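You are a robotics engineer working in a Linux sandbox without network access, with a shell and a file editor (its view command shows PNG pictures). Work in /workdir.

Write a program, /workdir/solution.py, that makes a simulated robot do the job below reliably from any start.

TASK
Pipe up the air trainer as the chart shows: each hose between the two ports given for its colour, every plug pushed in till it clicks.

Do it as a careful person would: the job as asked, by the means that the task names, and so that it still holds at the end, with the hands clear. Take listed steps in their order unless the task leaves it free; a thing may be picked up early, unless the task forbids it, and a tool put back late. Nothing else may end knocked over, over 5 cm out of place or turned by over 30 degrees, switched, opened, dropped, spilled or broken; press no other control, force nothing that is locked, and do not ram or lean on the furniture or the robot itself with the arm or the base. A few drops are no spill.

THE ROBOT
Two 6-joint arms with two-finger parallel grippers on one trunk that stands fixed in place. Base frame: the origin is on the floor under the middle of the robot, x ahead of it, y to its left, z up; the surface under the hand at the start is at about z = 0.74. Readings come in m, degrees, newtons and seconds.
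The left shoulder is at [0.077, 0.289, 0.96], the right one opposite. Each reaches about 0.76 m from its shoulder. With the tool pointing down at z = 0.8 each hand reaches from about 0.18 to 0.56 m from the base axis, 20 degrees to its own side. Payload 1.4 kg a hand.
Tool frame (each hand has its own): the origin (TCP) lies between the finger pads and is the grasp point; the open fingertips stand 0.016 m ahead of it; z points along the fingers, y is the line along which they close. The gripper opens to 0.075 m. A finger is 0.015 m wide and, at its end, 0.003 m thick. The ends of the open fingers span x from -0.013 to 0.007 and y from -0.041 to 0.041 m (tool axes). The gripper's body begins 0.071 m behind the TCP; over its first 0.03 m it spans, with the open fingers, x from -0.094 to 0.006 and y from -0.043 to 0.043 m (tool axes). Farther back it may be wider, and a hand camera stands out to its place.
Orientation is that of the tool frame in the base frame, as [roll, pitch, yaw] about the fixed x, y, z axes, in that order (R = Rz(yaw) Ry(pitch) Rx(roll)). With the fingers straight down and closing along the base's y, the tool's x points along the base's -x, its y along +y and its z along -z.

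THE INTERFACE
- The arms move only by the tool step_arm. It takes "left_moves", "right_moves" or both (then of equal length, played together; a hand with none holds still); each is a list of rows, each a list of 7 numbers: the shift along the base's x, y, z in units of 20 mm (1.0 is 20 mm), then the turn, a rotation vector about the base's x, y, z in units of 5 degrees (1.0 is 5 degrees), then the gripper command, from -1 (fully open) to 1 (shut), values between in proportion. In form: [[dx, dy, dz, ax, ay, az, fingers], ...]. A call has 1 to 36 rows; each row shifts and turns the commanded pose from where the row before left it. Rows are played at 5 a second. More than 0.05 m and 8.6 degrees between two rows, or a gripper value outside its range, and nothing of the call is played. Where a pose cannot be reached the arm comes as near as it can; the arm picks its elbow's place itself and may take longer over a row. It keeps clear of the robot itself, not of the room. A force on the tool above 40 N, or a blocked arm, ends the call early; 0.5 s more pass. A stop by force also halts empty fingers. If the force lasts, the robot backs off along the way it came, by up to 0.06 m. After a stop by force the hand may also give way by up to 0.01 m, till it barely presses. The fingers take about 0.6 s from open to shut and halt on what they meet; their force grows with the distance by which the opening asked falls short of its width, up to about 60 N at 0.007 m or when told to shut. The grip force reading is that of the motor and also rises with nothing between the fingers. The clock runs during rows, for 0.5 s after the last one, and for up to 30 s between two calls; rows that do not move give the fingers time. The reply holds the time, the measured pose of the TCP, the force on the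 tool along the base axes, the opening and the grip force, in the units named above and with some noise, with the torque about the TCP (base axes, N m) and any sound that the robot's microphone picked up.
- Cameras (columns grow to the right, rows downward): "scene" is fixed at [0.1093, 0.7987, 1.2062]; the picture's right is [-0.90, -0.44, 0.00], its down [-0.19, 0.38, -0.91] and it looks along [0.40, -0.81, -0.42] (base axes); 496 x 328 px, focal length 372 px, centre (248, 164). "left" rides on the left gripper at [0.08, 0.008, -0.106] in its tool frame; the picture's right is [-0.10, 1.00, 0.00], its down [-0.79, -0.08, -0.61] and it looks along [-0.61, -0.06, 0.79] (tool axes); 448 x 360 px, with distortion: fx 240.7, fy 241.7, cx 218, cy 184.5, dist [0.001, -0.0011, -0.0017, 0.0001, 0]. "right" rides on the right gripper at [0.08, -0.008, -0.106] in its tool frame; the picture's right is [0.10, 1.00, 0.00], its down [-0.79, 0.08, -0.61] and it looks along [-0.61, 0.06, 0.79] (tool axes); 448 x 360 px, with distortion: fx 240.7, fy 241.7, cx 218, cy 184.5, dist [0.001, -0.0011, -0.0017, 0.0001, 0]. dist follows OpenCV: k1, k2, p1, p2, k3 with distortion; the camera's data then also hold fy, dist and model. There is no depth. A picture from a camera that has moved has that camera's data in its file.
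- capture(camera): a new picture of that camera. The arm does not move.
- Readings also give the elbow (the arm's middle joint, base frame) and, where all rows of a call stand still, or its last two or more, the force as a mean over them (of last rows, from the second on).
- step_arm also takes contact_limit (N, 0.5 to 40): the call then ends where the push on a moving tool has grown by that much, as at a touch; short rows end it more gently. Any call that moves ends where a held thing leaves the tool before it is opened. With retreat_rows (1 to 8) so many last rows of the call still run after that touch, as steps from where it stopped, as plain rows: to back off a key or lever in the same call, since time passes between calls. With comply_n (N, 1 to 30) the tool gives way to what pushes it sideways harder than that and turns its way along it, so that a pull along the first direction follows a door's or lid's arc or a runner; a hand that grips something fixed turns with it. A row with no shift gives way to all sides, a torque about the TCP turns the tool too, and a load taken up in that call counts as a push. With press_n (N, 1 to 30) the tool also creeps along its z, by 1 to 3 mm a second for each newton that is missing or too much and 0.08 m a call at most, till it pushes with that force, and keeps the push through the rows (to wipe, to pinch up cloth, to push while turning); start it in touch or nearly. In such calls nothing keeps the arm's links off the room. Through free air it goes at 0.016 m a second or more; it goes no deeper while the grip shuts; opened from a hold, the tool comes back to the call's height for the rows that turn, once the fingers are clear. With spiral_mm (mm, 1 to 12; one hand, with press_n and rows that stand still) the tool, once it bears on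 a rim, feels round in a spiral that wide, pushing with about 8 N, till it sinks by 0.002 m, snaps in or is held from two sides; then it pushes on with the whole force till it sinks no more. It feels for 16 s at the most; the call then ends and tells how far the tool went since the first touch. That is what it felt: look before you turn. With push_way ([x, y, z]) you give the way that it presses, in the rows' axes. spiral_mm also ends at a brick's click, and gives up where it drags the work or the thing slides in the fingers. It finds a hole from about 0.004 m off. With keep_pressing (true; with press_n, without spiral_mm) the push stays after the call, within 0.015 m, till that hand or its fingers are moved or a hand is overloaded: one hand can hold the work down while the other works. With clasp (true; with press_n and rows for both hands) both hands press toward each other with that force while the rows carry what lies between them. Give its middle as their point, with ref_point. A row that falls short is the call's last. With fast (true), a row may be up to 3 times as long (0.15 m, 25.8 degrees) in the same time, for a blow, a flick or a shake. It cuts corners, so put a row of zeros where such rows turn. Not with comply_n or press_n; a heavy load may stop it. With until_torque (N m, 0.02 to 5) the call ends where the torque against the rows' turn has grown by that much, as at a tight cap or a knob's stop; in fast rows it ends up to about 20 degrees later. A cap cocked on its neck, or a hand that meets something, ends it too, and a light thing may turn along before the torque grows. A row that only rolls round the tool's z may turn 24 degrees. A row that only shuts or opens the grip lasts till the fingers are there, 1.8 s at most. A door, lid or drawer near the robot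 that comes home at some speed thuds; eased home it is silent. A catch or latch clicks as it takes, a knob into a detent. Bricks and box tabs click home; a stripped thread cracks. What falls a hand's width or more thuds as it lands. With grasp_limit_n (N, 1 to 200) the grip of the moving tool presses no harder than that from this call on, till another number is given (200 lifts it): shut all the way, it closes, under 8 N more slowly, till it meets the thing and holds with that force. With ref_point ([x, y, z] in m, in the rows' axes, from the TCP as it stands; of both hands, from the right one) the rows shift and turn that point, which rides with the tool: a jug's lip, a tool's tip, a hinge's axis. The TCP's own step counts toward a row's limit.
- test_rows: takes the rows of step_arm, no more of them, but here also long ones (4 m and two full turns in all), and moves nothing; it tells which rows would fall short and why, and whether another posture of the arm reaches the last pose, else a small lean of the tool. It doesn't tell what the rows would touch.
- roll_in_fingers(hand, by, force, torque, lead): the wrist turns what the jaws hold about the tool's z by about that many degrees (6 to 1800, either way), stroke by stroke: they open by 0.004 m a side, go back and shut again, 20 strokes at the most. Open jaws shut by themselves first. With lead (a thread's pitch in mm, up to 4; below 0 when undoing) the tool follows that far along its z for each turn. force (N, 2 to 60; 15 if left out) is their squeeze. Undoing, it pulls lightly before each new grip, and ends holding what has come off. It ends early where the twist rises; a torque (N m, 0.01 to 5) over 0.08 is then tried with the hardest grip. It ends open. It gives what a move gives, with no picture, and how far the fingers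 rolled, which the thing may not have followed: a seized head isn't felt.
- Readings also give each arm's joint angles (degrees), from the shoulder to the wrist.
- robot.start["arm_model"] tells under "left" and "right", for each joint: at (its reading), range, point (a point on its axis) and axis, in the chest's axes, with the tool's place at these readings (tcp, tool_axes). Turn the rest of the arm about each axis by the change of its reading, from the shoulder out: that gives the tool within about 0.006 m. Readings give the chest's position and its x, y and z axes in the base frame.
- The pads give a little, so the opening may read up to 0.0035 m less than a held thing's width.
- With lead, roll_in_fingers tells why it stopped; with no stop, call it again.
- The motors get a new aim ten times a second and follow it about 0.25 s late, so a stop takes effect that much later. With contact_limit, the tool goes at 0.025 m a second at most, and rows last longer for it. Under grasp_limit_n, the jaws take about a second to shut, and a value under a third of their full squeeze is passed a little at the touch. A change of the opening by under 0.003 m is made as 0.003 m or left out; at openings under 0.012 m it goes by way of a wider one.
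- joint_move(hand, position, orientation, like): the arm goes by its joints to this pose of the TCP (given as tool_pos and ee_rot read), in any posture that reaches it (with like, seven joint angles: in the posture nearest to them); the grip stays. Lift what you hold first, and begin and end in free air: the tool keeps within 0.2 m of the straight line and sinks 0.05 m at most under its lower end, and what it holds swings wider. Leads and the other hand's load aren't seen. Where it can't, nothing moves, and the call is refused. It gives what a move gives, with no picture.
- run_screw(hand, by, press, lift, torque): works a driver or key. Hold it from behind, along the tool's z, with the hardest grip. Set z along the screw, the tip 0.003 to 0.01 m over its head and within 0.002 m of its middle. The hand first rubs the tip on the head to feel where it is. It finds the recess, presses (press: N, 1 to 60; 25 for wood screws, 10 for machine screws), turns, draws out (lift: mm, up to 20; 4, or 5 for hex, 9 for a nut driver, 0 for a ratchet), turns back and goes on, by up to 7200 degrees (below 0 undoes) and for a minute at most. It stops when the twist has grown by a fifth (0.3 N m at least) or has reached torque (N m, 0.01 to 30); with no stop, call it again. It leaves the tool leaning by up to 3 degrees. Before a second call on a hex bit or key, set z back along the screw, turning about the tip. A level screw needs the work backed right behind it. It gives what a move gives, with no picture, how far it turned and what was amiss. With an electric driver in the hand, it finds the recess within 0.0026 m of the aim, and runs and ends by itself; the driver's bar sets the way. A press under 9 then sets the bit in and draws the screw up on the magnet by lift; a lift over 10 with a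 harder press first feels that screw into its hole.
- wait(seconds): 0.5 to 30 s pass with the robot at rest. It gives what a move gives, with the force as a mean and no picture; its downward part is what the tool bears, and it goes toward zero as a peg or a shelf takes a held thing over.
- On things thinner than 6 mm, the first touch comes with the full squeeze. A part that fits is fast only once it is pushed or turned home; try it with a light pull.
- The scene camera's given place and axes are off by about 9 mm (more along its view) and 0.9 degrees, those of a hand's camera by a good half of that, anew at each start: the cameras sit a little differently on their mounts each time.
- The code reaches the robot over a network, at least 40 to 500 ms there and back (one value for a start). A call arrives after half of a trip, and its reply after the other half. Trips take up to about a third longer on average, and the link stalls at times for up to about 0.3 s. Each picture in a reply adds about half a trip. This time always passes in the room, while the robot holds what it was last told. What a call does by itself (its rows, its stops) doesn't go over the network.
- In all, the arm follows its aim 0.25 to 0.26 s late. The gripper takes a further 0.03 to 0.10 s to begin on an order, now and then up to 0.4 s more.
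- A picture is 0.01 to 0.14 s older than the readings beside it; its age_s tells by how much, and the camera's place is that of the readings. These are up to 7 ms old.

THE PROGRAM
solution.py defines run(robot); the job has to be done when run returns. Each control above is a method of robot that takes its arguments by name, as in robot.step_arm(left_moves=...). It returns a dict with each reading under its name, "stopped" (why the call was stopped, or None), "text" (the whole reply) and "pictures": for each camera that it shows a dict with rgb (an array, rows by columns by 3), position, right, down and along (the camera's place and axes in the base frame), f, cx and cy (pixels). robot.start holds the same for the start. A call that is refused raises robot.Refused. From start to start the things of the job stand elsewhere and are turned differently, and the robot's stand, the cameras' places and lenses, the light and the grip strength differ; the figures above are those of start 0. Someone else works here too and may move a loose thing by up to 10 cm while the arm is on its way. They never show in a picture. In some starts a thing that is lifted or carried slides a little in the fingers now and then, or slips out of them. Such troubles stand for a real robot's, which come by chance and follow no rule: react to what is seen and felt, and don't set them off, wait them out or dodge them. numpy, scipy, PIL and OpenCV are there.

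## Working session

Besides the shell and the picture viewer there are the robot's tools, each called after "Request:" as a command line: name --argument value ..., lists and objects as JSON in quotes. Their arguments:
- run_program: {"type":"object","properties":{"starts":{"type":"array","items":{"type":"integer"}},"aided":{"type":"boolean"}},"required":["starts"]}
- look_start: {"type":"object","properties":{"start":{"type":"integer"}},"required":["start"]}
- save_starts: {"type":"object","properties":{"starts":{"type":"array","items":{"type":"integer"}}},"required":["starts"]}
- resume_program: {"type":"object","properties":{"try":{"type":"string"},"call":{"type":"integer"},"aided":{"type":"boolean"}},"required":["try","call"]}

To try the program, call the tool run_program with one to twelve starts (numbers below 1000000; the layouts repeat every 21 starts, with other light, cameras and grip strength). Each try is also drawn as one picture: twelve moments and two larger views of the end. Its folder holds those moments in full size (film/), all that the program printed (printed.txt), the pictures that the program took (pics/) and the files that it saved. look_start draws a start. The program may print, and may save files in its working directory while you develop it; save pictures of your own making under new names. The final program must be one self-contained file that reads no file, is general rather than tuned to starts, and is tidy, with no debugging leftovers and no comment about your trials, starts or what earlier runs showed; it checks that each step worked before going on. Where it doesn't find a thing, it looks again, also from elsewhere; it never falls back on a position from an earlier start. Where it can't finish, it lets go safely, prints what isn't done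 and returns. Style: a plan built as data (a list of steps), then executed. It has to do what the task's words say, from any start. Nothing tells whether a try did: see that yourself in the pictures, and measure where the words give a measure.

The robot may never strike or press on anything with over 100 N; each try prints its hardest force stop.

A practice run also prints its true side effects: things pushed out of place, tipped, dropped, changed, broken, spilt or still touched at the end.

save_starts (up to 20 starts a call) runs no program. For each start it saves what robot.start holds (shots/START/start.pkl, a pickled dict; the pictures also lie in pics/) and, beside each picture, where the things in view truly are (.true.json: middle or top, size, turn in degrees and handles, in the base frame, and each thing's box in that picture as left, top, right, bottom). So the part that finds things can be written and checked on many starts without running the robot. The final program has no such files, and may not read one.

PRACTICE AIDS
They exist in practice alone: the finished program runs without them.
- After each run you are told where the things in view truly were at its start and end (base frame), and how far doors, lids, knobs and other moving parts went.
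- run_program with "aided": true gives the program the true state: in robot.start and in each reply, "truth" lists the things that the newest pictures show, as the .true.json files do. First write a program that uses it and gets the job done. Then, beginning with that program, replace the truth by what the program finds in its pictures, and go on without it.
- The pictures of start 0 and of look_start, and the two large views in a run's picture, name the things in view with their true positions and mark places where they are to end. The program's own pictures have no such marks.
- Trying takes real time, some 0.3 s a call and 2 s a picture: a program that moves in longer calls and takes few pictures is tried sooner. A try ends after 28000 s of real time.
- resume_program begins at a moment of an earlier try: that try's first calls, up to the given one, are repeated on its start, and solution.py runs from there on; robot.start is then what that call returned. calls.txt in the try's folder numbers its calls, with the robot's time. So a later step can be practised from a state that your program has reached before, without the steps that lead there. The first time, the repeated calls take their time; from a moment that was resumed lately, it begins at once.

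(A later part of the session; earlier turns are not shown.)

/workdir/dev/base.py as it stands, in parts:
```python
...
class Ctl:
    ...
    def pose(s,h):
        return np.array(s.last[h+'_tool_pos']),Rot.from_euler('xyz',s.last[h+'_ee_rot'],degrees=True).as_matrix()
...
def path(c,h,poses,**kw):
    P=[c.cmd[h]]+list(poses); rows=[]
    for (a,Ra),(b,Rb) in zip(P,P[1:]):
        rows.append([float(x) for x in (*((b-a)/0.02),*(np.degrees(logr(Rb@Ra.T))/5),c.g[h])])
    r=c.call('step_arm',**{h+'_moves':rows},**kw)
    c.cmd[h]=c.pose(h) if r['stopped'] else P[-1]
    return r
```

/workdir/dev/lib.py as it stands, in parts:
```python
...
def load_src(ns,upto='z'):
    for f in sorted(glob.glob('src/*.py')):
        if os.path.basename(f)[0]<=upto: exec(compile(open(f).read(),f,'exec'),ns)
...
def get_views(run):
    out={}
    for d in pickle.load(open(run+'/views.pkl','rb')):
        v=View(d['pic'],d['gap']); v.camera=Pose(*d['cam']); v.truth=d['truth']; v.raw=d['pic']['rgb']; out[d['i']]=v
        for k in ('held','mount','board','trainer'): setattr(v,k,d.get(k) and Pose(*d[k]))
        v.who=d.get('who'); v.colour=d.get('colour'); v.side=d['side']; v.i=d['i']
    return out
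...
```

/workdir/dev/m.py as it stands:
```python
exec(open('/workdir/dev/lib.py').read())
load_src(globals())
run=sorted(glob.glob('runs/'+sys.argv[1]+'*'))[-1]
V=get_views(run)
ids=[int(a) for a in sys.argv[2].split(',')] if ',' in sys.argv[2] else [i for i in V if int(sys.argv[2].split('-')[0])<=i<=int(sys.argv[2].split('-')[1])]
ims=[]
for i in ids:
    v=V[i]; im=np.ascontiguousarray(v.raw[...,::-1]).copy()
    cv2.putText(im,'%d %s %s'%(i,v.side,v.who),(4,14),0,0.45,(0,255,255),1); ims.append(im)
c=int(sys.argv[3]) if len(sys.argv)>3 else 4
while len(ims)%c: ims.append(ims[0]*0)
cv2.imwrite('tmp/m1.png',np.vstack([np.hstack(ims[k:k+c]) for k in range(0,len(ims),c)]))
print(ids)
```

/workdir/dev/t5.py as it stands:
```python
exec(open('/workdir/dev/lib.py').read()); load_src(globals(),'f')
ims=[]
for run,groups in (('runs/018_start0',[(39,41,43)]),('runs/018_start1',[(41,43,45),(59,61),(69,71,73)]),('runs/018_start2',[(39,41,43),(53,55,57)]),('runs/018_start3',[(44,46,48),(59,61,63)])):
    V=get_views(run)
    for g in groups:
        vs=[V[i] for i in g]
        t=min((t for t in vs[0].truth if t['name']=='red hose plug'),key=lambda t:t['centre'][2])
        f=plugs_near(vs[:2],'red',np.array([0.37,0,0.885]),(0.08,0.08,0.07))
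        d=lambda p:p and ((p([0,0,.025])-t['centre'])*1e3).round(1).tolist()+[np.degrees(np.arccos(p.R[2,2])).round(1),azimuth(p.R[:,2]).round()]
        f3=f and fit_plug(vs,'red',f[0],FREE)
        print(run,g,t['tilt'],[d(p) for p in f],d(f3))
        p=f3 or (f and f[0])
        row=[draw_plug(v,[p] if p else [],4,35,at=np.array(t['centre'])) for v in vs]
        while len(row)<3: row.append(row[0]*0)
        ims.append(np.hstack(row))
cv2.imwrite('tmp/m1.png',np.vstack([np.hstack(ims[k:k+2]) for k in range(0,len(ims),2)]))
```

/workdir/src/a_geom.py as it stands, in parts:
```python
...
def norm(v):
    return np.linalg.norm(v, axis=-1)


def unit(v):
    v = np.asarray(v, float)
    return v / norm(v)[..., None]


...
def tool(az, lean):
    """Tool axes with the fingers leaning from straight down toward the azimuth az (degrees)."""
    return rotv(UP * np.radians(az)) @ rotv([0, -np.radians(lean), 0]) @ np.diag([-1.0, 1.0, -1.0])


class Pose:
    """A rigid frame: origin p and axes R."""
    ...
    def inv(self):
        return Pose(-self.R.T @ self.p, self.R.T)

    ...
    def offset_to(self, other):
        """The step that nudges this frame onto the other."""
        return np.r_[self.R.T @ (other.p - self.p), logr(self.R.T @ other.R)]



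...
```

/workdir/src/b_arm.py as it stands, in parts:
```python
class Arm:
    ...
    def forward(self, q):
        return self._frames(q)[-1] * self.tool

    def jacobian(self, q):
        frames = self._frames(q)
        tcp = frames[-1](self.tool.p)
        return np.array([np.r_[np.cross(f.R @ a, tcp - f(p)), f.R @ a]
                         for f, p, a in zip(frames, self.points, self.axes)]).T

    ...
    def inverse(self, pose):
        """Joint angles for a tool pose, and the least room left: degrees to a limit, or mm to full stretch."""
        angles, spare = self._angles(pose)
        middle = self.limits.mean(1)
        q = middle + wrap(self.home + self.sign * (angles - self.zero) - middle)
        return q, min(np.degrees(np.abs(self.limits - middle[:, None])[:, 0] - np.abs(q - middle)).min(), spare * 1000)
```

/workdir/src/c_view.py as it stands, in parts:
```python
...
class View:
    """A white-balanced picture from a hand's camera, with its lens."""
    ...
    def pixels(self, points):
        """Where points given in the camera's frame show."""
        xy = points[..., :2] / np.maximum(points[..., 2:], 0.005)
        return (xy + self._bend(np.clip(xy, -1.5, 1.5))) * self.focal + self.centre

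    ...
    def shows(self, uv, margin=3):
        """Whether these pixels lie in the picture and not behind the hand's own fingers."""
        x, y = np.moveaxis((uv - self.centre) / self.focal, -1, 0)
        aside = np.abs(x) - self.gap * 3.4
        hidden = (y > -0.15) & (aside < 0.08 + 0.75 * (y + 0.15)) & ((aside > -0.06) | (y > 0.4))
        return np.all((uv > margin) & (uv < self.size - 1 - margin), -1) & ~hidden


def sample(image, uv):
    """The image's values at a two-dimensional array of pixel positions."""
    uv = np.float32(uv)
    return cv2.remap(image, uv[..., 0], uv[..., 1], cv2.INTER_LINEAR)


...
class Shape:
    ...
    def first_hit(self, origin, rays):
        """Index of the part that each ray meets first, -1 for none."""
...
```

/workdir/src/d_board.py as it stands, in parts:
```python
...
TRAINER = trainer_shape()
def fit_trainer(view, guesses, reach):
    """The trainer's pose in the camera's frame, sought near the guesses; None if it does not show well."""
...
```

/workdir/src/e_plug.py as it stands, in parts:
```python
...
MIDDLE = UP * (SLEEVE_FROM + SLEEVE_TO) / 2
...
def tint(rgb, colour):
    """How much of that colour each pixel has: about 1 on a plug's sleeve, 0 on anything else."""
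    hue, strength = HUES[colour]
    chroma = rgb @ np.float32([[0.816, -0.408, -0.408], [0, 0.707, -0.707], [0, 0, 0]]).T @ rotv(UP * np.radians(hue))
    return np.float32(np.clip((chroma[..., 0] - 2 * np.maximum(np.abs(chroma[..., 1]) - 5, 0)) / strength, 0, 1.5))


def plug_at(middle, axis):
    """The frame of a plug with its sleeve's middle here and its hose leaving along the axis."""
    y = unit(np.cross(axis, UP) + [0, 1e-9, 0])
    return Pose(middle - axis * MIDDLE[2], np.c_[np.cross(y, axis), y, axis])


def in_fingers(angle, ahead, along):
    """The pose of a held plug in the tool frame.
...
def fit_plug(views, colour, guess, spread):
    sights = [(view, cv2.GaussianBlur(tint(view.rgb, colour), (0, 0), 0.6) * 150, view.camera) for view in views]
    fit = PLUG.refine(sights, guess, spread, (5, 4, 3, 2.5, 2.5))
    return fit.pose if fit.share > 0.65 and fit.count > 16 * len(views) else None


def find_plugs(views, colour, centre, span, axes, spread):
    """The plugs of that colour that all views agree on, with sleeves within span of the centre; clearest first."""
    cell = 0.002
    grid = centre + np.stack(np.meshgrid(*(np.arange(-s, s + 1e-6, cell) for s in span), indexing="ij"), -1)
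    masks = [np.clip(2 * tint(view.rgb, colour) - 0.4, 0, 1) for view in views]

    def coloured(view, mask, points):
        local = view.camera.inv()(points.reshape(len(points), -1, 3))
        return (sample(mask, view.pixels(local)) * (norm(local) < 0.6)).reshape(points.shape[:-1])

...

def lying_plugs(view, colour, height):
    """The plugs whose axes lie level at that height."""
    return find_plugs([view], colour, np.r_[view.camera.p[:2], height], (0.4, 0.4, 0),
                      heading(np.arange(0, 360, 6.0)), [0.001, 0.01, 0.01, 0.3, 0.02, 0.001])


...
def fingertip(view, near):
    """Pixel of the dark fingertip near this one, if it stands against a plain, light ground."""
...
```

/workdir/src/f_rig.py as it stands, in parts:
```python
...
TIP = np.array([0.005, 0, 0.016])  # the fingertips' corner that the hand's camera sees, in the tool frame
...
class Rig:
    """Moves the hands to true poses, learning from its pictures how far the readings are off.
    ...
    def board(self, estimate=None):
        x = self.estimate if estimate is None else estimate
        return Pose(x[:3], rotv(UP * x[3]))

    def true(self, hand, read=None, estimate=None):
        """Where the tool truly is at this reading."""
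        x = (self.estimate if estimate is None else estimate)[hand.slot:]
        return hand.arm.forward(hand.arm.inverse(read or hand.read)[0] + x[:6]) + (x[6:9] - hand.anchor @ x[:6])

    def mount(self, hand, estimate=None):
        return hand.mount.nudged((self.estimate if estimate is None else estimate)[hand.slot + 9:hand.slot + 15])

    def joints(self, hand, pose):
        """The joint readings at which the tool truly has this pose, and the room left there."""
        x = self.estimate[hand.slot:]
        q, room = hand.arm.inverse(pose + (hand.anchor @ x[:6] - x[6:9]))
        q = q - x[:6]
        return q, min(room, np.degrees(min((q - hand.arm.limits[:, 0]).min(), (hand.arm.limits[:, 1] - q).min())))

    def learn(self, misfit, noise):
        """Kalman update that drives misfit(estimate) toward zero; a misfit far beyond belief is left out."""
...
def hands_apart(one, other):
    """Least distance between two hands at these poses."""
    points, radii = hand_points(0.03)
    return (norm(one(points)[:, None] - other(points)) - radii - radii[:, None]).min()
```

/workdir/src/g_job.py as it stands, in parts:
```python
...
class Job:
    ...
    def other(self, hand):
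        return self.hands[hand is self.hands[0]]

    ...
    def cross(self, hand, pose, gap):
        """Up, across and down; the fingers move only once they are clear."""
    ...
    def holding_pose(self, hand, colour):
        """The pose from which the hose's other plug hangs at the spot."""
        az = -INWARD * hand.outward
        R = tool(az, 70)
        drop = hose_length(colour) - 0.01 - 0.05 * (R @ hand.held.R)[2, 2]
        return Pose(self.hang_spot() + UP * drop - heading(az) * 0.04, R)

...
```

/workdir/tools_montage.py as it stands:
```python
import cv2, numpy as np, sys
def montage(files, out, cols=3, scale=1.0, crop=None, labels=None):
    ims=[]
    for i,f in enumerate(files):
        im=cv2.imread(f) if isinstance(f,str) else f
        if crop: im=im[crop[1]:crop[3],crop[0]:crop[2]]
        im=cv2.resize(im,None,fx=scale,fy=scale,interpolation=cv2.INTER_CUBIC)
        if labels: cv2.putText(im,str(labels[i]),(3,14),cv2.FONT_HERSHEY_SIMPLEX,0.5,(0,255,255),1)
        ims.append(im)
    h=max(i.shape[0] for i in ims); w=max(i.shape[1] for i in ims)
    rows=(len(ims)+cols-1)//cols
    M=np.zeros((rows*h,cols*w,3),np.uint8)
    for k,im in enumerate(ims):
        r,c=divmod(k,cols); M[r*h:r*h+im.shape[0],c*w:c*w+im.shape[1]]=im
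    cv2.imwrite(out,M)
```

View /workdir/tmp/m1.png

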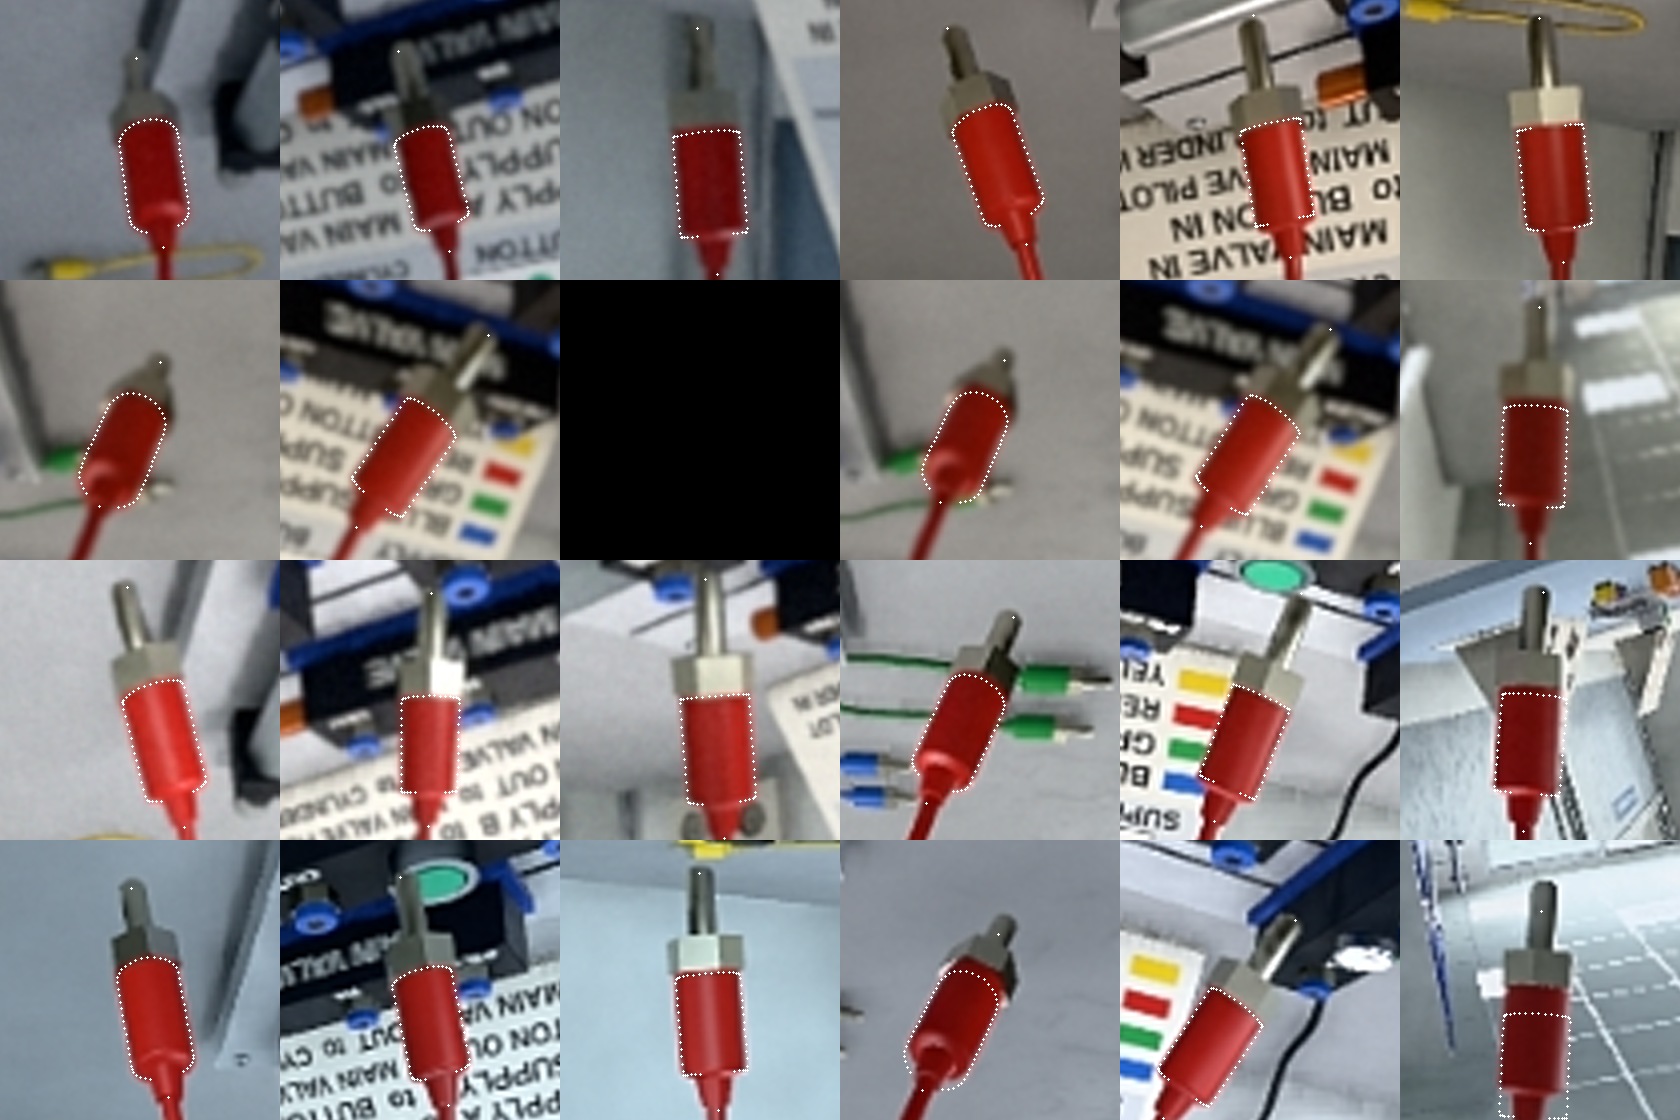

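```bash
cd /workdir && cp -r src old/src_v2 && python3 - <<'E'
import re
p='src/e_plug.py'; s=open(p).read()
a=s.index('def find_plugs'); b=s.index('def lying_plugs')
s=s[:a]+'''def coloured(view, colour):
    """A function that tells for a grid of points how surely that colour shows there."""
    mask, camera = np.clip(2 * tint(view.rgb, colour) - 0.4, 0, 1), view.camera.inv()

    def at(points):
        local = camera(points.reshape(len(points), -1, 3))
        return (sample(mask, view.pixels(local)) * (norm(local) < 0.6)).reshape(points.shape[:-1])
    return at


def lattice(centre, span):
    return centre + np.stack(np.meshgrid(*(np.arange(-s, s + 1e-6, 0.002) for s in span), indexing="ij"), -1)


def find_plugs(views, colour, centre, span, axes, spread):
    """The plugs of that colour that all views agree on, with sleeves within span of the centre; clearest first."""
    grid, masks = lattice(centre, span), [coloured(view, colour) for view in views]
    blobs = ndimage.gaussian_filter(np.min([mask(grid) for mask in masks], 0), 1.75)
    # (along, across, weight): coloured sleeve and hose, nothing coloured beside them or on the metal end
    marks = np.array([(s, w, 1 / 9) for s in (-7, 0, 7) for w in (-4, 0, 4)] + [(s, 0, 1 / 8) for s in (13, 17)]
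                     + [(s, w, -1 / 8) for s in (-7, 0, 7) for w in (-11, 11)] + [(16, w, -1 / 8) for w in (-7, 7)]
                     + [(s, w, -1 / 8) for s in (-14, -18) for w in (-3, 0, 3)])
    shifts = np.arange(-0.008, 0.009, 0.002)[:, None, None] * axes
    guesses = []
    for middle in grid[(blobs == ndimage.maximum_filter(blobs, 7)) & (blobs > 0.55)][:200]:
        score = 0
        for view, mask in zip(views, masks):
            across = unit(np.cross(axes, middle - view.camera.p))
            pattern = (marks[:, :1] * axes[:, None] + marks[:, 1:2] * across[:, None]) / 1000
            score = score + mask(middle + shifts[:, :, None] + pattern) @ marks[:, 2] / len(views)
        best = np.exp(25 * (score - score.max()))
        axis = unit(best.sum(0) @ axes)
        guesses.append((score.max(), plug_at(middle + np.tensordot(best, shifts) / best.sum(), axis)))
    found = []
    for score, guess in sorted(guesses, key=lambda pair: -pair[0])[:6]:
        plug = fit_plug(views, colour, guess, spread) if score > 0.55 else None
        if plug and all(norm(plug(MIDDLE) - other(MIDDLE)) > 0.01 for other in found):
            found.append(plug)
    return found


def hose_at(views, colour, guess):
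    """Where the hose passes through the level of the guess."""
    grid = lattice(guess, (0.05, 0.05, 0))
    seen = np.min([coloured(view, colour)(grid) for view in views], 0)
    seen = ndimage.gaussian_filter(seen, 1) + 0.1 - 1.5 * norm(grid - guess)
    return grid.reshape(-1, 3)[seen.argmax()]


'''+s[b:]
open(p,'w').write(s)
E
cat > dev/t_lying.py <<'E'
exec(open('/workdir/dev/lib.py').read()); load_src(globals(),'f')
hit=miss=fp=0; errs=[]; t0=time.time(); n=0
for run in sorted(glob.glob(sys.argv[1] if len(sys.argv)>1 else 'runs/01[5-8]*')):
    if not os.path.exists(run+'/views.pkl'): continue
    for i,v in get_views(run).items():
        if not v.truth or not v.who or not any(w in v.who for w in ('look<g','look<calibrate','look<pick','look<search','look<look')) or v.camera.R[2,2]>-0.3: continue
        n+=1
        for c in ('red','blue','green','yellow'):
            T=[np.array(t['centre']) for t in v.truth if t['name']==c+' hose plug' and t['centre'][2]<0.75]
            F=[p for p in lying_plugs(v,c,v.board.p[2]+0.007) if v.board.inv()(p(MIDDLE))[0]<0.11 and TRAINER.first_hit(v.board.inv()(v.camera.p),unit(v.board.inv()(p(MIDDLE))-v.board.inv()(v.camera.p))[None])[0]<0]
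            for t in T:
                uv=v.pixels(v.camera.inv()(t+np.array([[0.03,0,0],[-0.03,0,0],[0,0.03,0],[0,-0.03,0]])))
                d=[norm(p([0,0,.025])-t) for p in F]
                if d and min(d)<0.015: hit+=1; errs.append(min(d))
                elif v.shows(uv).all() and norm(t-v.camera.p)<0.42: miss+=1; print('miss',run,i,c,t,norm(t-v.camera.p).round(2))
            for p in F:
                if all(norm(p([0,0,.025])-t)>0.015 for t in T): fp+=1; print('FP',run,i,c,p.p.round(3))
print(n,hit,miss,fp,np.percentile(errs,[50,90,100])*1e3,(time.time()-t0)/n)
E
python3 dev/t5.py; python3 dev/t_lying.py
```

```text
runs/018_start0 (39, 41, 43) 7 [[1.5, -0.4, 1.6, np.float64(8.2), np.float64(74.0)]] [1.8, -0.7, 1.6, np.float64(10.2), np.float64(86.0)]
runs/018_start1 (41, 43, 45) 13 [[1.0, 2.1, 0.3, np.float64(13.9), np.float64(4.0)]] [1.0, 1.9, 0.1, np.float64(13.7), np.float64(6.0)]
runs/018_start1 (59, 61) 28 [[2.2, 1.1, 1.2, np.float64(29.2), np.float64(-66.0)]] [2.2, 1.1, 1.2, np.float64(29.7), np.float64(-68.0)]
runs/018_start1 (69, 71, 73) 28 [[1.3, 2.1, -1.1, np.float64(27.6), np.float64(-61.0)]] [1.4, 2.1, -0.9, np.float64(28.6), np.float64(-65.0)]
runs/018_start2 (39, 41, 43) 20 [[2.7, 0.5, 1.9, np.float64(15.8), np.float64(-39.0)]] [2.8, 0.7, 1.9, np.float64(16.4), np.float64(-42.0)]
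runs/018_start2 (53, 55, 57) 21 [[2.2, -0.5, 1.3, np.float64(21.5), np.float64(-27.0)]] [2.5, -0.4, 1.4, np.float64(21.3), np.float64(-29.0)]
runs/018_start3 (44, 46, 48) 6 [[1.7, -0.0, 1.7, np.float64(6.9), np.float64(33.0)]] [1.6, -0.2, 1.7, np.float64(7.4), np.float64(44.0)]
runs/018_start3 (59, 61, 63) 27 [[2.2, -5.1, 5.7, np.float64(28.2), np.float64(-54.0)]] [2.3, -2.5, 4.3, np.float64(33.5), np.float64(-65.0)]
miss runs/018_start0 12 red [ 0.447 -0.287  0.747] 0.32
FP runs/018_start0 12 red [ 0.432 -0.302  0.746]
FP runs/018_start1 12 yellow [ 0.474 -0.303  0.747]
miss runs/018_start2 5 green [0.33  0.313 0.747] 0.27
FP runs/018_start2 5 green [0.295 0.325 0.745]
FP runs/018_start2 12 red [ 0.475 -0.286  0.746]
FP runs/018_start3 5 blue [0.442 0.311 0.747]
miss runs/018_start3 13 red [ 0.417 -0.287  0.747] 0.3
FP runs/018_start3 13 red [ 0.413 -0.294  0.748]
33 48 3 6 [ 3.14923524  5.72452506 12.31950045] 0.36249201225511957
```

```bash
cd /workdir && awk '$1>=31 && $1<=68' runs/018_start3/trace.txt | grep sight | cut -c1-190; grep -c REJ runs/018_start*/trace.txt; python3 dev/m.py 018_start3 57,59,61,63
```

```text
33 60s   sight left 0.97 654 ok [2.7, -1.0, -2.2] [0.5 0.2 0.1] left [-3.5, 0.7, -1.1] [0.1 0.4 0.3]
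46 77s   sight left 0.93 923 ok [0.4, 0.1, -2.9] [ 0.3 -0.3  0.2] left [-2.3, -1.6, -2.8] [-0.3  0.1  0.4]
48 82s   sight left 0.97 701 ok [-0.0, 0.1, -0.7] [-0.1  0.   0.2] left [-3.2, 0.5, -1.1] [0.  0.4 0.2]
57 96s   sight right 0.98 396 ok [-4.0, -0.2, -0.8] [ 0.8 -0.2 -0.4] left [5.7, 0.3, 2.8] [ 0.6 -0.4 -1.2]
61 101s   sight right 0.95 843 REJECTED [0.0, 0.0, 0.0] [0. 0. 0.] left [7.5, -3.6, -5.0] [ 0.2  0.4 -1.8]
63 107s   sight right 0.87 220 ok [0.3, 0.9, 0.1] [ 0.1  0.1 -0.3] left [4.8, -1.1, -0.8] [ 0.3 -0.3 -1.3]
runs/018_start0/trace.txt:0
runs/018_start1/trace.txt:0
runs/018_start2/trace.txt:0
runs/018_start3/trace.txt:1
[57, 59, 61, 63]
```

View /workdir/tmp/m1.png

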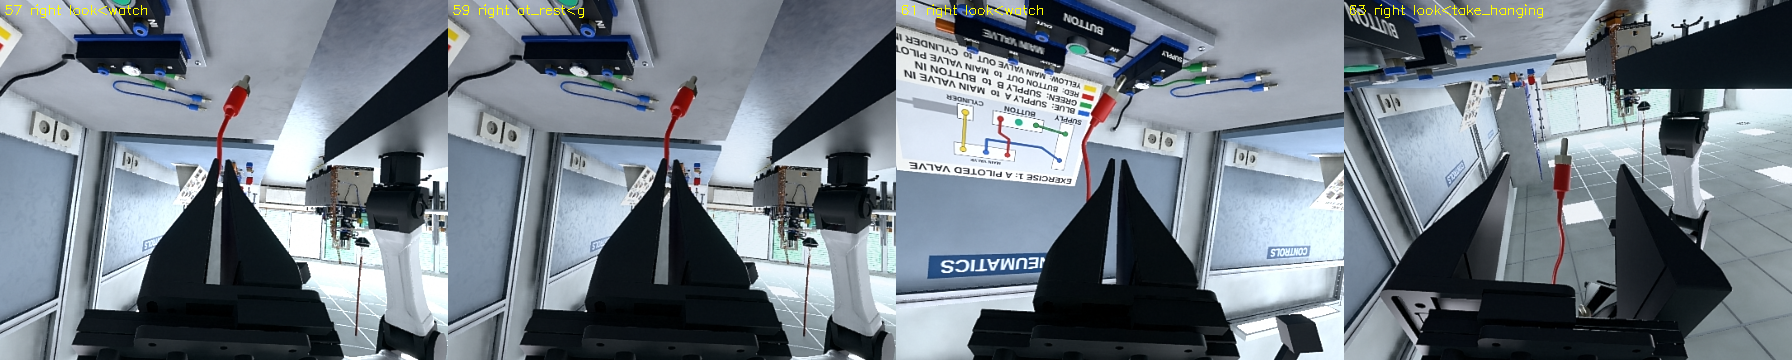

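```bash
cd /workdir && cat dev/replay.py; grep "sight right\|calibrate" runs/018_start3/trace.txt | cut -c1-150 | head -30
```

```text
"""replay a run's log through a solution file; dumps views"""
import pickle,sys,os,types
def replay(sol,run):
    ns={}; exec(compile(open(sol).read(),sol,'exec'),ns)
    L=pickle.load(open(run+'/log.pkl','rb'))
    class Ref(Exception): pass
    class R:
        start=L[0][2]; Refused=Ref; i=0
        def __getattr__(s,n):
            def call(**kw):
                R.i+=1
                if R.i>=len(L): raise KeyboardInterrupt
                assert L[R.i][0]==n,(R.i,n,L[R.i][0])
                return L[R.i][2]
            return call
    views=[]; cap=ns['Rig'].capture
    def capture(self,hand):
        v=cap(self,hand); views.append((R.i,hand.side,v,L[R.i][2])); return v
    ns['Rig'].capture=capture
    cwd=os.getcwd(); os.chdir('/tmp'); ns['run'](R()); os.chdir(cwd)
    return [dict(i=i,side=s,pic=r['pictures'][s],gap=v.gap,cam=(v.camera.p,v.camera.R),truth=r.get('truth')) for i,s,v,r in views]
if __name__=='__main__':
    for run in sys.argv[2:]:
        V=replay(sys.argv[1],run); pickle.dump(V,open(run+'/views.pkl','wb')); print([(v['i'],v['side'][0]) for v in V])
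3 5s > calibrate left
10 17s < calibrate  = None  <417 -287 747 t90> <418 -343 747 t90>
10 17s > calibrate right
16 27s   sight right 0.94 1123 ok [-0.1, -4.2, -2.8] [-2.8  1.   3.9] left [-0.8, -0.2, -0.2] [-0.1 -0.1  0. ]
18 31s   sight right 0.91 256 ok [1.9, 2.3, -1.3] [ 0.4 -0.1  0.7] left [-1.4, -7.7, -2.7] [-1.3  0.1  0.5]
18 31s < calibrate  = None  <417 -287 747 t90> <418 -343 747 t90>
22 36s   sight right 0.91 204 ok [-0.6, 1.1, 0.2] [-0.1  0.4  0.2] left [-1.4, -6.8, 0.3] [-0.9  0.3  0.5]
24 39s   sight right 0.97 169 ok [-2.5, -0.3, 1.2] [-0.2  0.3  0.2] left [1.5, -4.5, 0.4] [-1.  -0.5  0.2]
57 96s   sight right 0.98 396 ok [-4.0, -0.2, -0.8] [ 0.8 -0.2 -0.4] left [5.7, 0.3, 2.8] [ 0.6 -0.4 -1.2]
61 101s   sight right 0.95 843 REJECTED [0.0, 0.0, 0.0] [0. 0. 0.] left [7.5, -3.6, -5.0] [ 0.2  0.4 -1.8]
63 107s   sight right 0.87 220 ok [0.3, 0.9, 0.1] [ 0.1  0.1 -0.3] left [4.8, -1.1, -0.8] [ 0.3 -0.3 -1.3]
96 162s   sight right 0.93 745 ok [3.3, -1.6, -2.7] [ 0.3  0.3 -0.7] left [2.0, -0.3, -0.5] [-0.  -0.2 -0.5]
100 167s   sight right 0.92 755 ok [0.5, -0.6, -0.4] [ 0.  -0.1 -0.3] left [0.8, -0.4, -0.1] [-0.1 -0.1 -0.3]
105 177s   sight right 0.89 673 ok [-0.7, 0.2, -0.4] [-0.1 -0.1 -0.1] left [0.5, -0.2, -0.4] [-0.1 -0.2 -0.1]
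131 227s   sight right 0.87 354 ok [-0.0, 0.3, 0.4] [ 0.  -0.   0.1] left [1.8, 1.7, 3.3] [ 0.4 -0.4 -0. ]
159 264s   sight right 0.87 869 ok [1.9, -1.1, 0.7] [0.2 0.5 0. ] left [4.3, -1.2, 0.5] [-0.  -0.3 -0.6]
161 268s   sight right 0.84 429 ok [-1.2, 0.8, -1.0] [ 0.1 -0.2  0. ] left [3.4, 2.6, -0.8] [ 0.3 -0.7  0.1]
168 278s   sight right 0.94 361 ok [1.1, 0.2, -0.1] [-0.1  0.   0.3] left [2.9, 2.0, 2.4] [ 0.3 -0.5  0. ]
181 295s   sight right 0.92 908 ok [1.0, -0.4, 0.5] [ 0.   0.1 -0.3] left [3.9, -1.6, 0.1] [-0.2 -0.3 -0.4]
184 300s   sight right 0.95 370 ok [-0.5, 0.3, -0.0] [ 0.1 -0.1 -0. ] left [3.3, 2.8, 1.0] [ 0.3 -0.6  0.1]
194 313s   sight right 0.87 861 ok [1.0, -0.6, -0.4] [ 0.   0.1 -0.1] left [2.4, -1.1, -0.5] [-0.1 -0.2 -0.3]
```

```bash
cd /workdir && cat > dev/ekf_cache.py <<'E'
exec(open('/workdir/dev/lib.py').read()); load_src(globals(),'f')
for run in sys.argv[1:]:
    L=pickle.load(open(run+'/log.pkl','rb')); V=get_views(run); out=[]
    class R: start=L[0][2]
    rig=Rig(R)
    for i,v in V.items():
        if 'at_rest' in v.who or 'take_hanging<' in v.who: continue
        h=rig.hands[v.side=='right']
        fit=fit_trainer(v,[v.camera.inv()*v.board],36)
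        tips=None
        if v.gap>0.07 and 'look<look' in v.who and i<20:
            T=TIP+np.outer([-1,1],[0,v.gap/2+0.0015,0]); seen=[fingertip(v,n) for n in v.pixels(h.mount.inv()(T))]
            if all(s is not None for s in seen): tips=(T,np.array(seen))
        rd=v.stated*h.mount.inv()
        out.append(dict(i=i,side=v.side,read=(rd.p,rd.R),fit=fit and ((fit.pose.p,fit.pose.R),fit.share,fit.count,fit.covariance),tips=tips,lens=(v.focal,v.centre,v.dist),who=v.who,board=(v.board.p,v.board.R)))
    pickle.dump(out,open(run+'/fits.pkl','wb')); print(run,len(out),sum(o['fit'] is not None for o in out),[o['i'] for o in out if o['tips']])
E
(python3 dev/ekf_cache.py runs/018_start0 runs/018_start1 runs/018_start2 runs/017_start0 &  python3 dev/ekf_cache.py runs/018_start3 runs/017_start2 runs/016*; wait)
```

```text
runs/018_start3 30 28 [5, 13]
runs/018_start0 15 13 [5, 12]
runs/018_start1 32 30 [5, 12]
runs/018_start2 34 32 [5, 12]Traceback (most recent call last):
  File "/workdir/dev/ekf_cache.py", line 7, in <module>
    if 'at_rest' in v.who or 'take_hanging<' in v.who: continue
       ^^^^^^^^^^^^^^^^^^
TypeError: argument of type 'NoneType' is not iterable
Traceback (most recent call last):
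  File "/workdir/dev/ekf_cache.py", line 7, in <module>
    if 'at_rest' in v.who or 'take_hanging<' in v.who: continue
       ^^^^^^^^^^^^^^^^^^
TypeError: argument of type 'NoneType' is not iterable
```

```bash
cd /workdir && cat > dev/ekf_try.py <<'E'
exec(open('/workdir/dev/lib.py').read()); load_src(globals(),'f')
def trial(run,a,b,c,infl,floor=(0.0003,0.002),verbose=False,mount=0.4):
    L=pickle.load(open(run+'/log.pkl','rb')); F=pickle.load(open(run+'/fits.pkl','rb'))
    class R: start=L[0][2]
    rig=Rig(R); last={}; res=[]
    for h in rig.hands: rig.covariance[h.slot+12:h.slot+15,h.slot+12:h.slot+15]=np.eye(3)*np.radians(mount)**2
    b0=Pose(*F[1]['board']); rig.estimate[:2]=b0.p[:2]
    for o in F:
        h=rig.hands[o['side']=='right']; rd=Pose(*o['read'])
        if o['fit']:
            P=Pose(*o['fit'][0]); q=h.arm.inverse(rd)[0]
            mis=lambda x:P.offset_to((rig.true(h,rd,x)*rig.mount(h,x)).inv()*rig.board(x))
            dq=norm(q-last.get(h,q)); last[h]=q
            d=np.zeros(34); d[h.slot+3:h.slot+6]=0.002**2+a**2*dq; d[h.slot+6:h.slot+9]=0.0007**2+b**2*dq; d[h.slot:h.slot+3]=c**2*dq
            rig.covariance+=np.diag(d)
            cam=rig.board()*P.inv(); e0=(rig.true(h,rd)*rig.mount(h)).inv()(cam([0,0,.15]))-[0,0,.15]
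            ok=rig.learn(mis,infl*o['fit'][3]+np.diag(np.r_[[floor[0]]*3,[floor[1]]*3]**2))
            cam=rig.board()*P.inv(); e1=(rig.true(h,rd)*rig.mount(h)).inv()(cam([0,0,.15]))-[0,0,.15]
            if verbose: print(o['i'],o['side'],o['fit'][2],ok,'%.2f'%dq,(e0*1e3).round(1),(e1*1e3).round(1),np.degrees(mis(rig.estimate)[3:]).round(1),np.degrees(np.sqrt(np.diag(o['fit'][3])[3:])).round(2))
            if o['i']>18 and o['fit'][2]>300: res.append((norm(e0),norm(e1),ok,dq))
        if o['tips']:
            v=View.__new__(View); v.focal,v.centre,v.dist=o['lens']
            rig.learn(lambda x:(v.pixels(rig.mount(h,x).inv()(o['tips'][0]))-o['tips'][1]).ravel(),np.eye(4)*0.4**2)
    if verbose: print((rig.estimate[:3]*1e3).round(1),[(np.degrees(rig.estimate[h.slot:h.slot+6]).round(1),(rig.estimate[h.slot+6:h.slot+12]*1e3).round(1),np.degrees(rig.estimate[h.slot+12:h.slot+15]).round(1)) for h in rig.hands])
    return res,rig.estimate[:3]
if __name__=='__main__':
  runs=[os.path.dirname(f) for f in sorted(glob.glob('runs/*/fits.pkl'))]
  for P in [(0,0,0,9),(0.005,0.001,0,9),(0.01,0.002,0,9),(0.01,0.002,0,3),(0.01,0.002,0.003,3),(0.02,0.003,0,3),(0.005,0.001,0.003,3)]:
    o=[trial(run,*P) for run in runs]; r=np.array(sum((x[0] for x in o),[]),float); big=r[:,3]>0.3
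    print(P,'pred',(np.percentile(r[big,0],[50,90,100])*1e3).round(1),'post',(np.percentile(r[:,1],[50,90,100])*1e3).round(1),'rej',(r[:,2]==0).sum(),[(x[1][[0,2]]*1e3).round().tolist() for x in o])
  trial('runs/018_start3',0.01,0.002,0,3,verbose=True)
E
python3 dev/ekf_try.py
```

```text
(0, 0, 0, 9) pred [ 3.2  6.  10.8] post [ 1.7  3.5 10.8] rej 1 [[530.0, 741.0], [529.0, 741.0], [531.0, 741.0], [529.0, 742.0]]
(0.005, 0.001, 0, 9) pred [3.1 5.9 9.7] post [1.1 2.5 4. ] rej 0 [[531.0, 740.0], [531.0, 740.0], [532.0, 741.0], [531.0, 742.0]]
(0.01, 0.002, 0, 9) pred [3.6 6.1 8.9] post [0.8 1.6 2.6] rej 0 [[532.0, 740.0], [532.0, 740.0], [533.0, 740.0], [532.0, 742.0]]
(0.01, 0.002, 0, 3) pred [3.8 6.1 8. ] post [0.5 0.9 2.1] rej 0 [[532.0, 740.0], [532.0, 740.0], [533.0, 741.0], [533.0, 742.0]]
(0.01, 0.002, 0.003, 3) pred [3.7 6.2 7.9] post [0.5 0.9 1.9] rej 0 [[532.0, 740.0], [532.0, 740.0], [533.0, 741.0], [532.0, 742.0]]
(0.02, 0.003, 0, 3) pred [4.1 6.  8. ] post [0.3 0.6 1.8] rej 0 [[533.0, 740.0], [533.0, 740.0], [533.0, 740.0], [533.0, 741.0]]
(0.005, 0.001, 0.003, 3) pred [3.2 5.7 8.3] post [0.8 1.5 2.3] rej 0 [[532.0, 740.0], [531.0, 741.0], [532.0, 741.0], [532.0, 742.0]]
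3 left 1174 True 0.00 [-10.2   5.4  -3. ] [ 0.2 -0.2 -0.4] [-0. -0. -0.] [0.08 0.09 0.06]
8 left 1181 True 0.48 [0.7 1.5 0.1] [-0.   0.  -0.1] [ 0. -0. -0.] [0.08 0.1  0.05]
10 left 542 True 0.60 [-0.1  5.1  3.7] [ 0.1  0.3 -0.1] [0.  0.1 0. ] [0.13 0.16 0.09]
16 right 1124 True 0.00 [-0.2  6.1 -0.9] [-1.   0.  -0.3] [-0.  -0.1 -0.1] [0.06 0.1  0.05]
18 right 256 True 0.46 [ 1.6 -0.  -1.9] [ 0.3 -1.8 -0.5] [ 0.  -0.5 -0.1] [0.24 0.34 0.13]
20 left 565 True 0.20 [-0.6  2.8 -0.1] [-0.   0.7  0. ] [ 0.   0.  -0.1] [0.14 0.16 0.1 ]
22 right 204 True 0.21 [ 1.6 -0.5  1.3] [ 0.7 -1.1  1.5] [ 0.1 -0.2 -0. ] [0.3  0.45 0.2 ]
24 right 169 True 0.45 [-2.7  1.8  1.7] [-0.   0.1  0.1] [-0.2 -0.3 -0. ] [0.28 0.29 0.14]
33 left 654 True 1.52 [ 2.  -3.7 -3.7] [-0.2 -0.3 -0.6] [-0.1 -0.1 -0. ] [0.12 0.12 0.11]
46 left 922 True 1.94 [-1.5 -4.3 -3.3] [-0.3 -0.2 -0.3] [ 0.  -0.1  0. ] [0.06 0.09 0.11]
48 left 701 True 1.59 [ 1.5  2.6 -1.9] [-0.1  0.2 -0.2] [0. 0. 0.] [0.06 0.08 0.08]
57 right 395 True 1.58 [-2.1 -6.6  0.6] [ 1.  -0.2  0.6] [-0.2 -0.3 -0.1] [0.16 0.16 0.14]
61 right 843 True 1.90 [ 4.5 -6.2 -2.3] [ 0.8 -0.3 -0.2] [-0.1 -0.1 -0.1] [0.06 0.09 0.11]
63 right 220 True 2.61 [-0.6  7.9 -4.3] [ 1.6  1.2 -1.3] [-0.   0.2 -0.4] [0.09 0.24 0.24]
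69 left 420 True 1.48 [-1.6 -1.7  0.2] [-0.   0.   0.1] [ 0.  0. -0.] [0.12 0.14 0.09]
73 left 439 True 0.09 [-0.9  0.1 -0.4] [-0.2  0.  -0. ] [ 0.1 -0.1  0. ] [0.09 0.12 0.08]
80 left 453 True 0.06 [ 0.5  0.7 -0.2] [ 0.   0.1 -0.1] [ 0.  -0.1  0.1] [0.09 0.14 0.08]
96 right 745 True 1.47 [ 3.1 -0.9 -1. ] [ 0.1  0.  -0. ] [-0. -0. -0.] [0.04 0.06 0.06]
100 right 755 True 0.08 [-0.5 -0.5  0.1] [-0.  -0.1 -0. ] [ 0. -0.  0.] [0.04 0.06 0.05]
105 right 675 True 0.06 [-1.5  0.7 -0.7] [-0.2  0.  -0.2] [ 0.1 -0.  -0. ] [0.04 0.06 0.07]
123 left 246 True 1.13 [-1.6  4.7 -0.1] [-0.5  0.3  0.4] [ 0.  -0.1  0. ] [0.16 0.24 0.1 ]
131 right 354 True 1.13 [ 0.3 -0.1  2.9] [0.3 0.1 1.2] [-0.1 -0.  -0.1] [0.19 0.17 0.16]
159 right 869 True 1.75 [ 4.8 -4.5  0.3] [ 0.7 -0.3 -0. ] [-0.1 -0.1 -0.1] [0.08 0.1  0.11]
161 right 430 True 1.86 [-1.9  4.4 -5. ] [ 0.3  0.4 -0.3] [-0.   0.  -0.1] [0.08 0.11 0.09]
168 right 362 True 0.48 [ 1.9 -0.5  3. ] [ 0.4 -0.4  2. ] [-0.2 -0.1 -0.1] [0.21 0.17 0.15]
181 right 908 True 1.76 [ 4.4 -3.6  1.2] [ 0.6 -0.4 -0. ] [-0.1 -0.1 -0.1] [0.07 0.1  0.1 ]
184 right 371 True 1.75 [-1.5  3.2 -1.7] [-0.   1.1 -0.6] [-0.1  0.1 -0. ] [0.21 0.17 0.15]
194 right 862 True 1.75 [ 1.8 -3.5 -0.7] [ 0.1 -0.3 -0.1] [-0.  -0.1  0. ] [0.08 0.1  0.11]
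[532.7 -49.5 741.8] [(array([-0.2, -0. , -0.1, -3.3,  1. ,  1.6]), array([-2.2,  1.3,  2.9,  0.5, -2.7, -6.2]), array([-0.2,  0.7, -0.1])), (array([-0.6, -0.4, -0.2, -1.4, -4. ,  0.7]), array([ 0. ,  1.1, -3.7, -0.7,  0.1, -0.1]), array([ 0.2, -0.4, -0.2]))]
```

```bash
cd /workdir && cat > dev/ekf_ba.py <<'E'
exec(open('/workdir/dev/lib.py').read()); load_src(globals(),'f')
from scipy.optimize import least_squares
runs=[os.path.dirname(f) for f in sorted(glob.glob('runs/*/fits.pkl'))]
D=[]
for run in runs:
    L=pickle.load(open(run+'/log.pkl','rb')); F=pickle.load(open(run+'/fits.pkl','rb'))
    class R: start=L[0][2]
    rig=Rig(R); obs=[]
    for o in F:
        h=rig.hands[o['side']=='right']; rd=Pose(*o['read']); q=h.arm.inverse(rd)[0]; J=h.arm.jacobian(q)
        arm=rd.R@[-0.04,0,-0.13]; tau=-(J[:3].T+np.cross(J[3:].T,arm))[:,2]*10
        # direction of the last movement of each joint
        prev=[np.radians(np.array(r[h.side+'_joint angles'])[[0,1,3,4,5,6]]) for n,k,r in L[:o['i']] if h.side+'_joint angles' in r]
        last=np.zeros(6)
        for a,b in zip(prev,prev[1:]): last=np.clip(last+(b-a)/0.01,-1,1)
        if o['fit'] and o['fit'][2]>200 and not any(w in o['who'] for w in ('insert',)): obs.append((h,q,tau,last,Pose(*o['fit'][0]),np.linalg.cholesky(np.linalg.inv(4*o['fit'][3]+np.diag(np.r_[[0.001]*3,[0.004]*3]**2))).T,o['i']))
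    y=round(F[-1]['board'][0][1]*20)/20
    D.append((rig,obs,y))
def solve(mode):
    ns=18
    def res(p,raw=False):
        k=p[:ns]; out=[]; rr=[]
        for r,(rig,obs,y) in enumerate(D):
            x=np.r_[0.53,y,0.74,0,p[ns+30*r:ns+30*r+30]]
            out.append(x[4:]/np.sqrt(np.diag(rig.covariance))[4:])
            for h,q,tau,last,P,W,i in obs:
                e=x[h.slot:]
                dq=k[:6]*tau*('k' in mode)+k[6:12]*np.tanh(tau/0.15)*('b' in mode)+k[12:18]*last*('l' in mode)
                cam=(h.arm.forward(q+e[:6]+dq)+(e[6:9]-h.anchor@e[:6]))*rig.mount(h,x)
                m=P.offset_to(cam.inv()*rig.board(x)); out.append(W@m)
                rr.append(cam.inv()((rig.board(x)*P.inv())([0,0,.15]))-[0,0,.15])
        return np.array(rr) if raw else np.concatenate(out+[k/0.03])
    from scipy.sparse import lil_matrix
    n=ns+30*len(D); m=len(res(np.zeros(n))); S=lil_matrix((m,n)); S[:,:ns]=1; row=0
    for r,(rig,obs,y) in enumerate(D):
        c=30+6*len(obs); S[row:row+c,ns+30*r:ns+30*r+30]=1; row+=c
    p=np.zeros(n)
    from scipy.optimize._numdiff import approx_derivative
    for _ in range(3):
        J=approx_derivative(res,p,method='2-point',abs_step=1e-6,sparsity=S).toarray(); p=p-np.linalg.lstsq(J,res(p),rcond=None)[0]
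    rr=norm(res(p,True))*1e3; sd=np.sqrt(np.diag(np.linalg.inv(J.T@J)))[:ns]
    print(mode,'chi',(res(p)**2).sum().round(),m,'err',np.percentile(rr,[50,90,100]).round(1)); print(np.degrees(p[:ns]).reshape(3,6).round(2)); print(np.degrees(sd).reshape(3,6).round(2))
for mode in sys.argv[1:]: solve(mode)
E
(python3 dev/ekf_ba.py none k kb > tmp/a.txt & python3 dev/ekf_ba.py l kl kbl > tmp/b.txt; wait); cat tmp/a.txt tmp/b.txt
```

```text
none chi 520.0 672 err [1.9 4.9 6.4]
[[0. 0. 0. 0. 0. 0.]
 [0. 0. 0. 0. 0. 0.]
 [0. 0. 0. 0. 0. 0.]]
[[1.72 1.72 1.72 1.72 1.72 1.72]
 [1.72 1.72 1.72 1.72 1.72 1.72]
 [1.72 1.72 1.72 1.72 1.72 1.72]]
k chi 407.0 672 err [1.6 4.  5.1]
[[ 0.    0.02  0.12  0.79  2.06  0.13]
 [-0.   -0.   -0.    0.   -0.    0.  ]
 [ 0.    0.    0.    0.   -0.    0.  ]]
[[1.72 0.02 0.04 0.11 0.31 1.69]
 [1.72 1.72 1.72 1.72 1.72 1.72]
 [1.72 1.72 1.72 1.72 1.72 1.72]]
kb chi 384.0 672 err [1.7 3.8 4.9]
[[ 0.    0.05  0.18  0.67 -0.09 -0.15]
 [ 0.   -0.33 -0.3   0.22  0.5  -0.96]
 [-0.    0.    0.    0.   -0.    0.  ]]
[[1.72 0.03 0.07 0.13 0.86 1.71]
 [1.72 0.25 0.29 0.09 0.18 1.11]
 [1.72 1.72 1.72 1.72 1.72 1.72]]
l chi 453.0 672 err [1.8 4.2 5.3]
[[ 0.    0.    0.    0.    0.    0.  ]
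 [ 0.    0.    0.    0.    0.    0.  ]
 [-0.01 -0.03 -0.01 -0.09 -0.05 -0.24]]
[[1.72 1.72 1.72 1.72 1.72 1.72]
 [1.72 1.72 1.72 1.72 1.72 1.72]
 [0.02 0.01 0.02 0.03 0.03 0.04]]
kl chi 368.0 672 err [1.5 3.3 4.5]
[[ 0.    0.02  0.13  0.8   1.3   0.42]
 [ 0.   -0.   -0.   -0.   -0.   -0.  ]
 [-0.02 -0.03 -0.06 -0.09 -0.04 -0.18]]
[[1.72 0.02 0.05 0.12 0.37 1.69]
 [1.72 1.72 1.72 1.72 1.72 1.72]
 [0.02 0.02 0.02 0.03 0.03 0.04]]
kbl chi 352.0 672 err [1.5 3.3 4.5]
[[ 0.    0.07  0.21  0.77 -0.29  0.01]
 [ 0.   -0.49 -0.33  0.05  0.42  0.06]
 [-0.02 -0.01 -0.04 -0.08 -0.03 -0.19]]
[[1.72 0.03 0.08 0.14 0.87 1.71]
 [1.72 0.26 0.3  0.1  0.19 1.13]
 [0.02 0.02 0.02 0.03 0.03 0.04]]
```

```bash
cd /workdir && cat > dev/t2.py <<'E'
exec(open('/workdir/dev/lib.py').read()); load_src(globals(),'g')
class R: pass
r=R(); r.start=pickle.load(open('shots/0/start.pkl','rb'))
job=Job(r); rig=job.rig
L,Rt=job.hands
spot=np.array([0.37,0,0.885])
for INWARD in (52,65,80):
  for a in (85,58):
    Rt.held=in_fingers(a,0.008,0.032)
    hp=job.holding_pose(Rt,'green')
    print(INWARD,a,'holder',hp.p, rig.joints(Rt,hp)[1],rig.joints(Rt,job.holding_pose(Rt,'blue'))[1])
    for lean,d in ((56,0.1),(58,0.1)):
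        print(lean,d,end=': ')
        for az in range(10,101,10):
            Rr=tool(-az,lean); pose=Pose(spot-Rr@[0.018,0,d],Rr)
            print('%d:%3.0f/%3.0f'%(az,rig.joints(L,pose)[1],hands_apart(pose,hp)*1e3),end=' ')
        print()
E
python3 dev/t2.py
```

```text
52 85 holder [ 0.34537354 -0.03152043  1.08228992] 51.099118666062346 55.541703089411875
56 0.1: 10: 45/ 23 20: 42/ 30 30: 37/ 38 40: 35/ 47 50: 35/ 56 60: 38/ 61 70: 44/ 67 80: 44/ 72 90: 37/ 77 100: 33/ 81 
58 0.1: 10: 43/ 29 20: 40/ 36 30: 35/ 45 40: 32/ 54 50: 32/ 62 60: 35/ 68 70: 41/ 73 80: 42/ 78 90: 35/ 83 100: 31/ 88 
52 58 holder [ 0.34537354 -0.03152043  1.08167883] 50.96134347209867 55.6793508148664
56 0.1: 10: 45/ 22 20: 42/ 30 30: 37/ 38 40: 35/ 47 50: 35/ 56 60: 38/ 61 70: 44/ 67 80: 44/ 72 90: 37/ 77 100: 33/ 81 
58 0.1: 10: 43/ 28 20: 40/ 36 30: 35/ 45 40: 32/ 54 50: 32/ 62 60: 35/ 68 70: 41/ 73 80: 42/ 78 90: 35/ 83 100: 31/ 88 
65 85 holder [ 0.35309527 -0.03625231  1.08228992] 54.906107114485664 52.13219076128047
56 0.1: 10: 45/ 33 20: 42/ 41 30: 37/ 50 40: 35/ 58 50: 35/ 63 60: 38/ 68 70: 44/ 73 80: 44/ 78 90: 37/ 82 100: 33/ 86 
58 0.1: 10: 43/ 39 20: 40/ 48 30: 35/ 57 40: 32/ 64 50: 32/ 69 60: 35/ 75 70: 41/ 80 80: 42/ 85 90: 35/ 89 100: 31/ 93 
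65 58 holder [ 0.35309527 -0.03625231  1.08167883] 54.7691150536934 52.27443814295239
56 0.1: 10: 45/ 32 20: 42/ 41 30: 37/ 50 40: 35/ 58 50: 35/ 63 60: 38/ 68 70: 44/ 73 80: 44/ 78 90: 37/ 82 100: 33/ 86 
58 0.1: 10: 43/ 38 20: 40/ 47 30: 35/ 57 40: 32/ 64 50: 32/ 69 60: 35/ 75 70: 41/ 80 80: 42/ 84 90: 35/ 89 100: 31/ 93 
80 85 holder [ 0.36305407 -0.03939231  1.08228992] 36.50294381003034 36.50294381003034
56 0.1: 10: 45/ 46 20: 42/ 54 30: 37/ 61 40: 35/ 66 50: 35/ 71 60: 38/ 76 70: 44/ 80 80: 44/ 85 90: 37/ 88 100: 33/ 91 
58 0.1: 10: 43/ 52 20: 40/ 61 30: 35/ 67 40: 32/ 72 50: 32/ 77 60: 35/ 82 70: 41/ 87 80: 42/ 91 90: 35/ 95 100: 31/ 98 
80 58 holder [ 0.36305407 -0.03939231  1.08167883] 36.50294381003034 36.50294381003034
56 0.1: 10: 45/ 46 20: 42/ 54 30: 37/ 60 40: 35/ 65 50: 35/ 71 60: 38/ 76 70: 44/ 80 80: 44/ 84 90: 37/ 88 100: 33/ 91 
58 0.1: 10: 43/ 52 20: 40/ 61 30: 35/ 67 40: 32/ 72 50: 32/ 77 60: 35/ 82 70: 41/ 87 80: 42/ 91 90: 35/ 95 100: 31/ 98 
```

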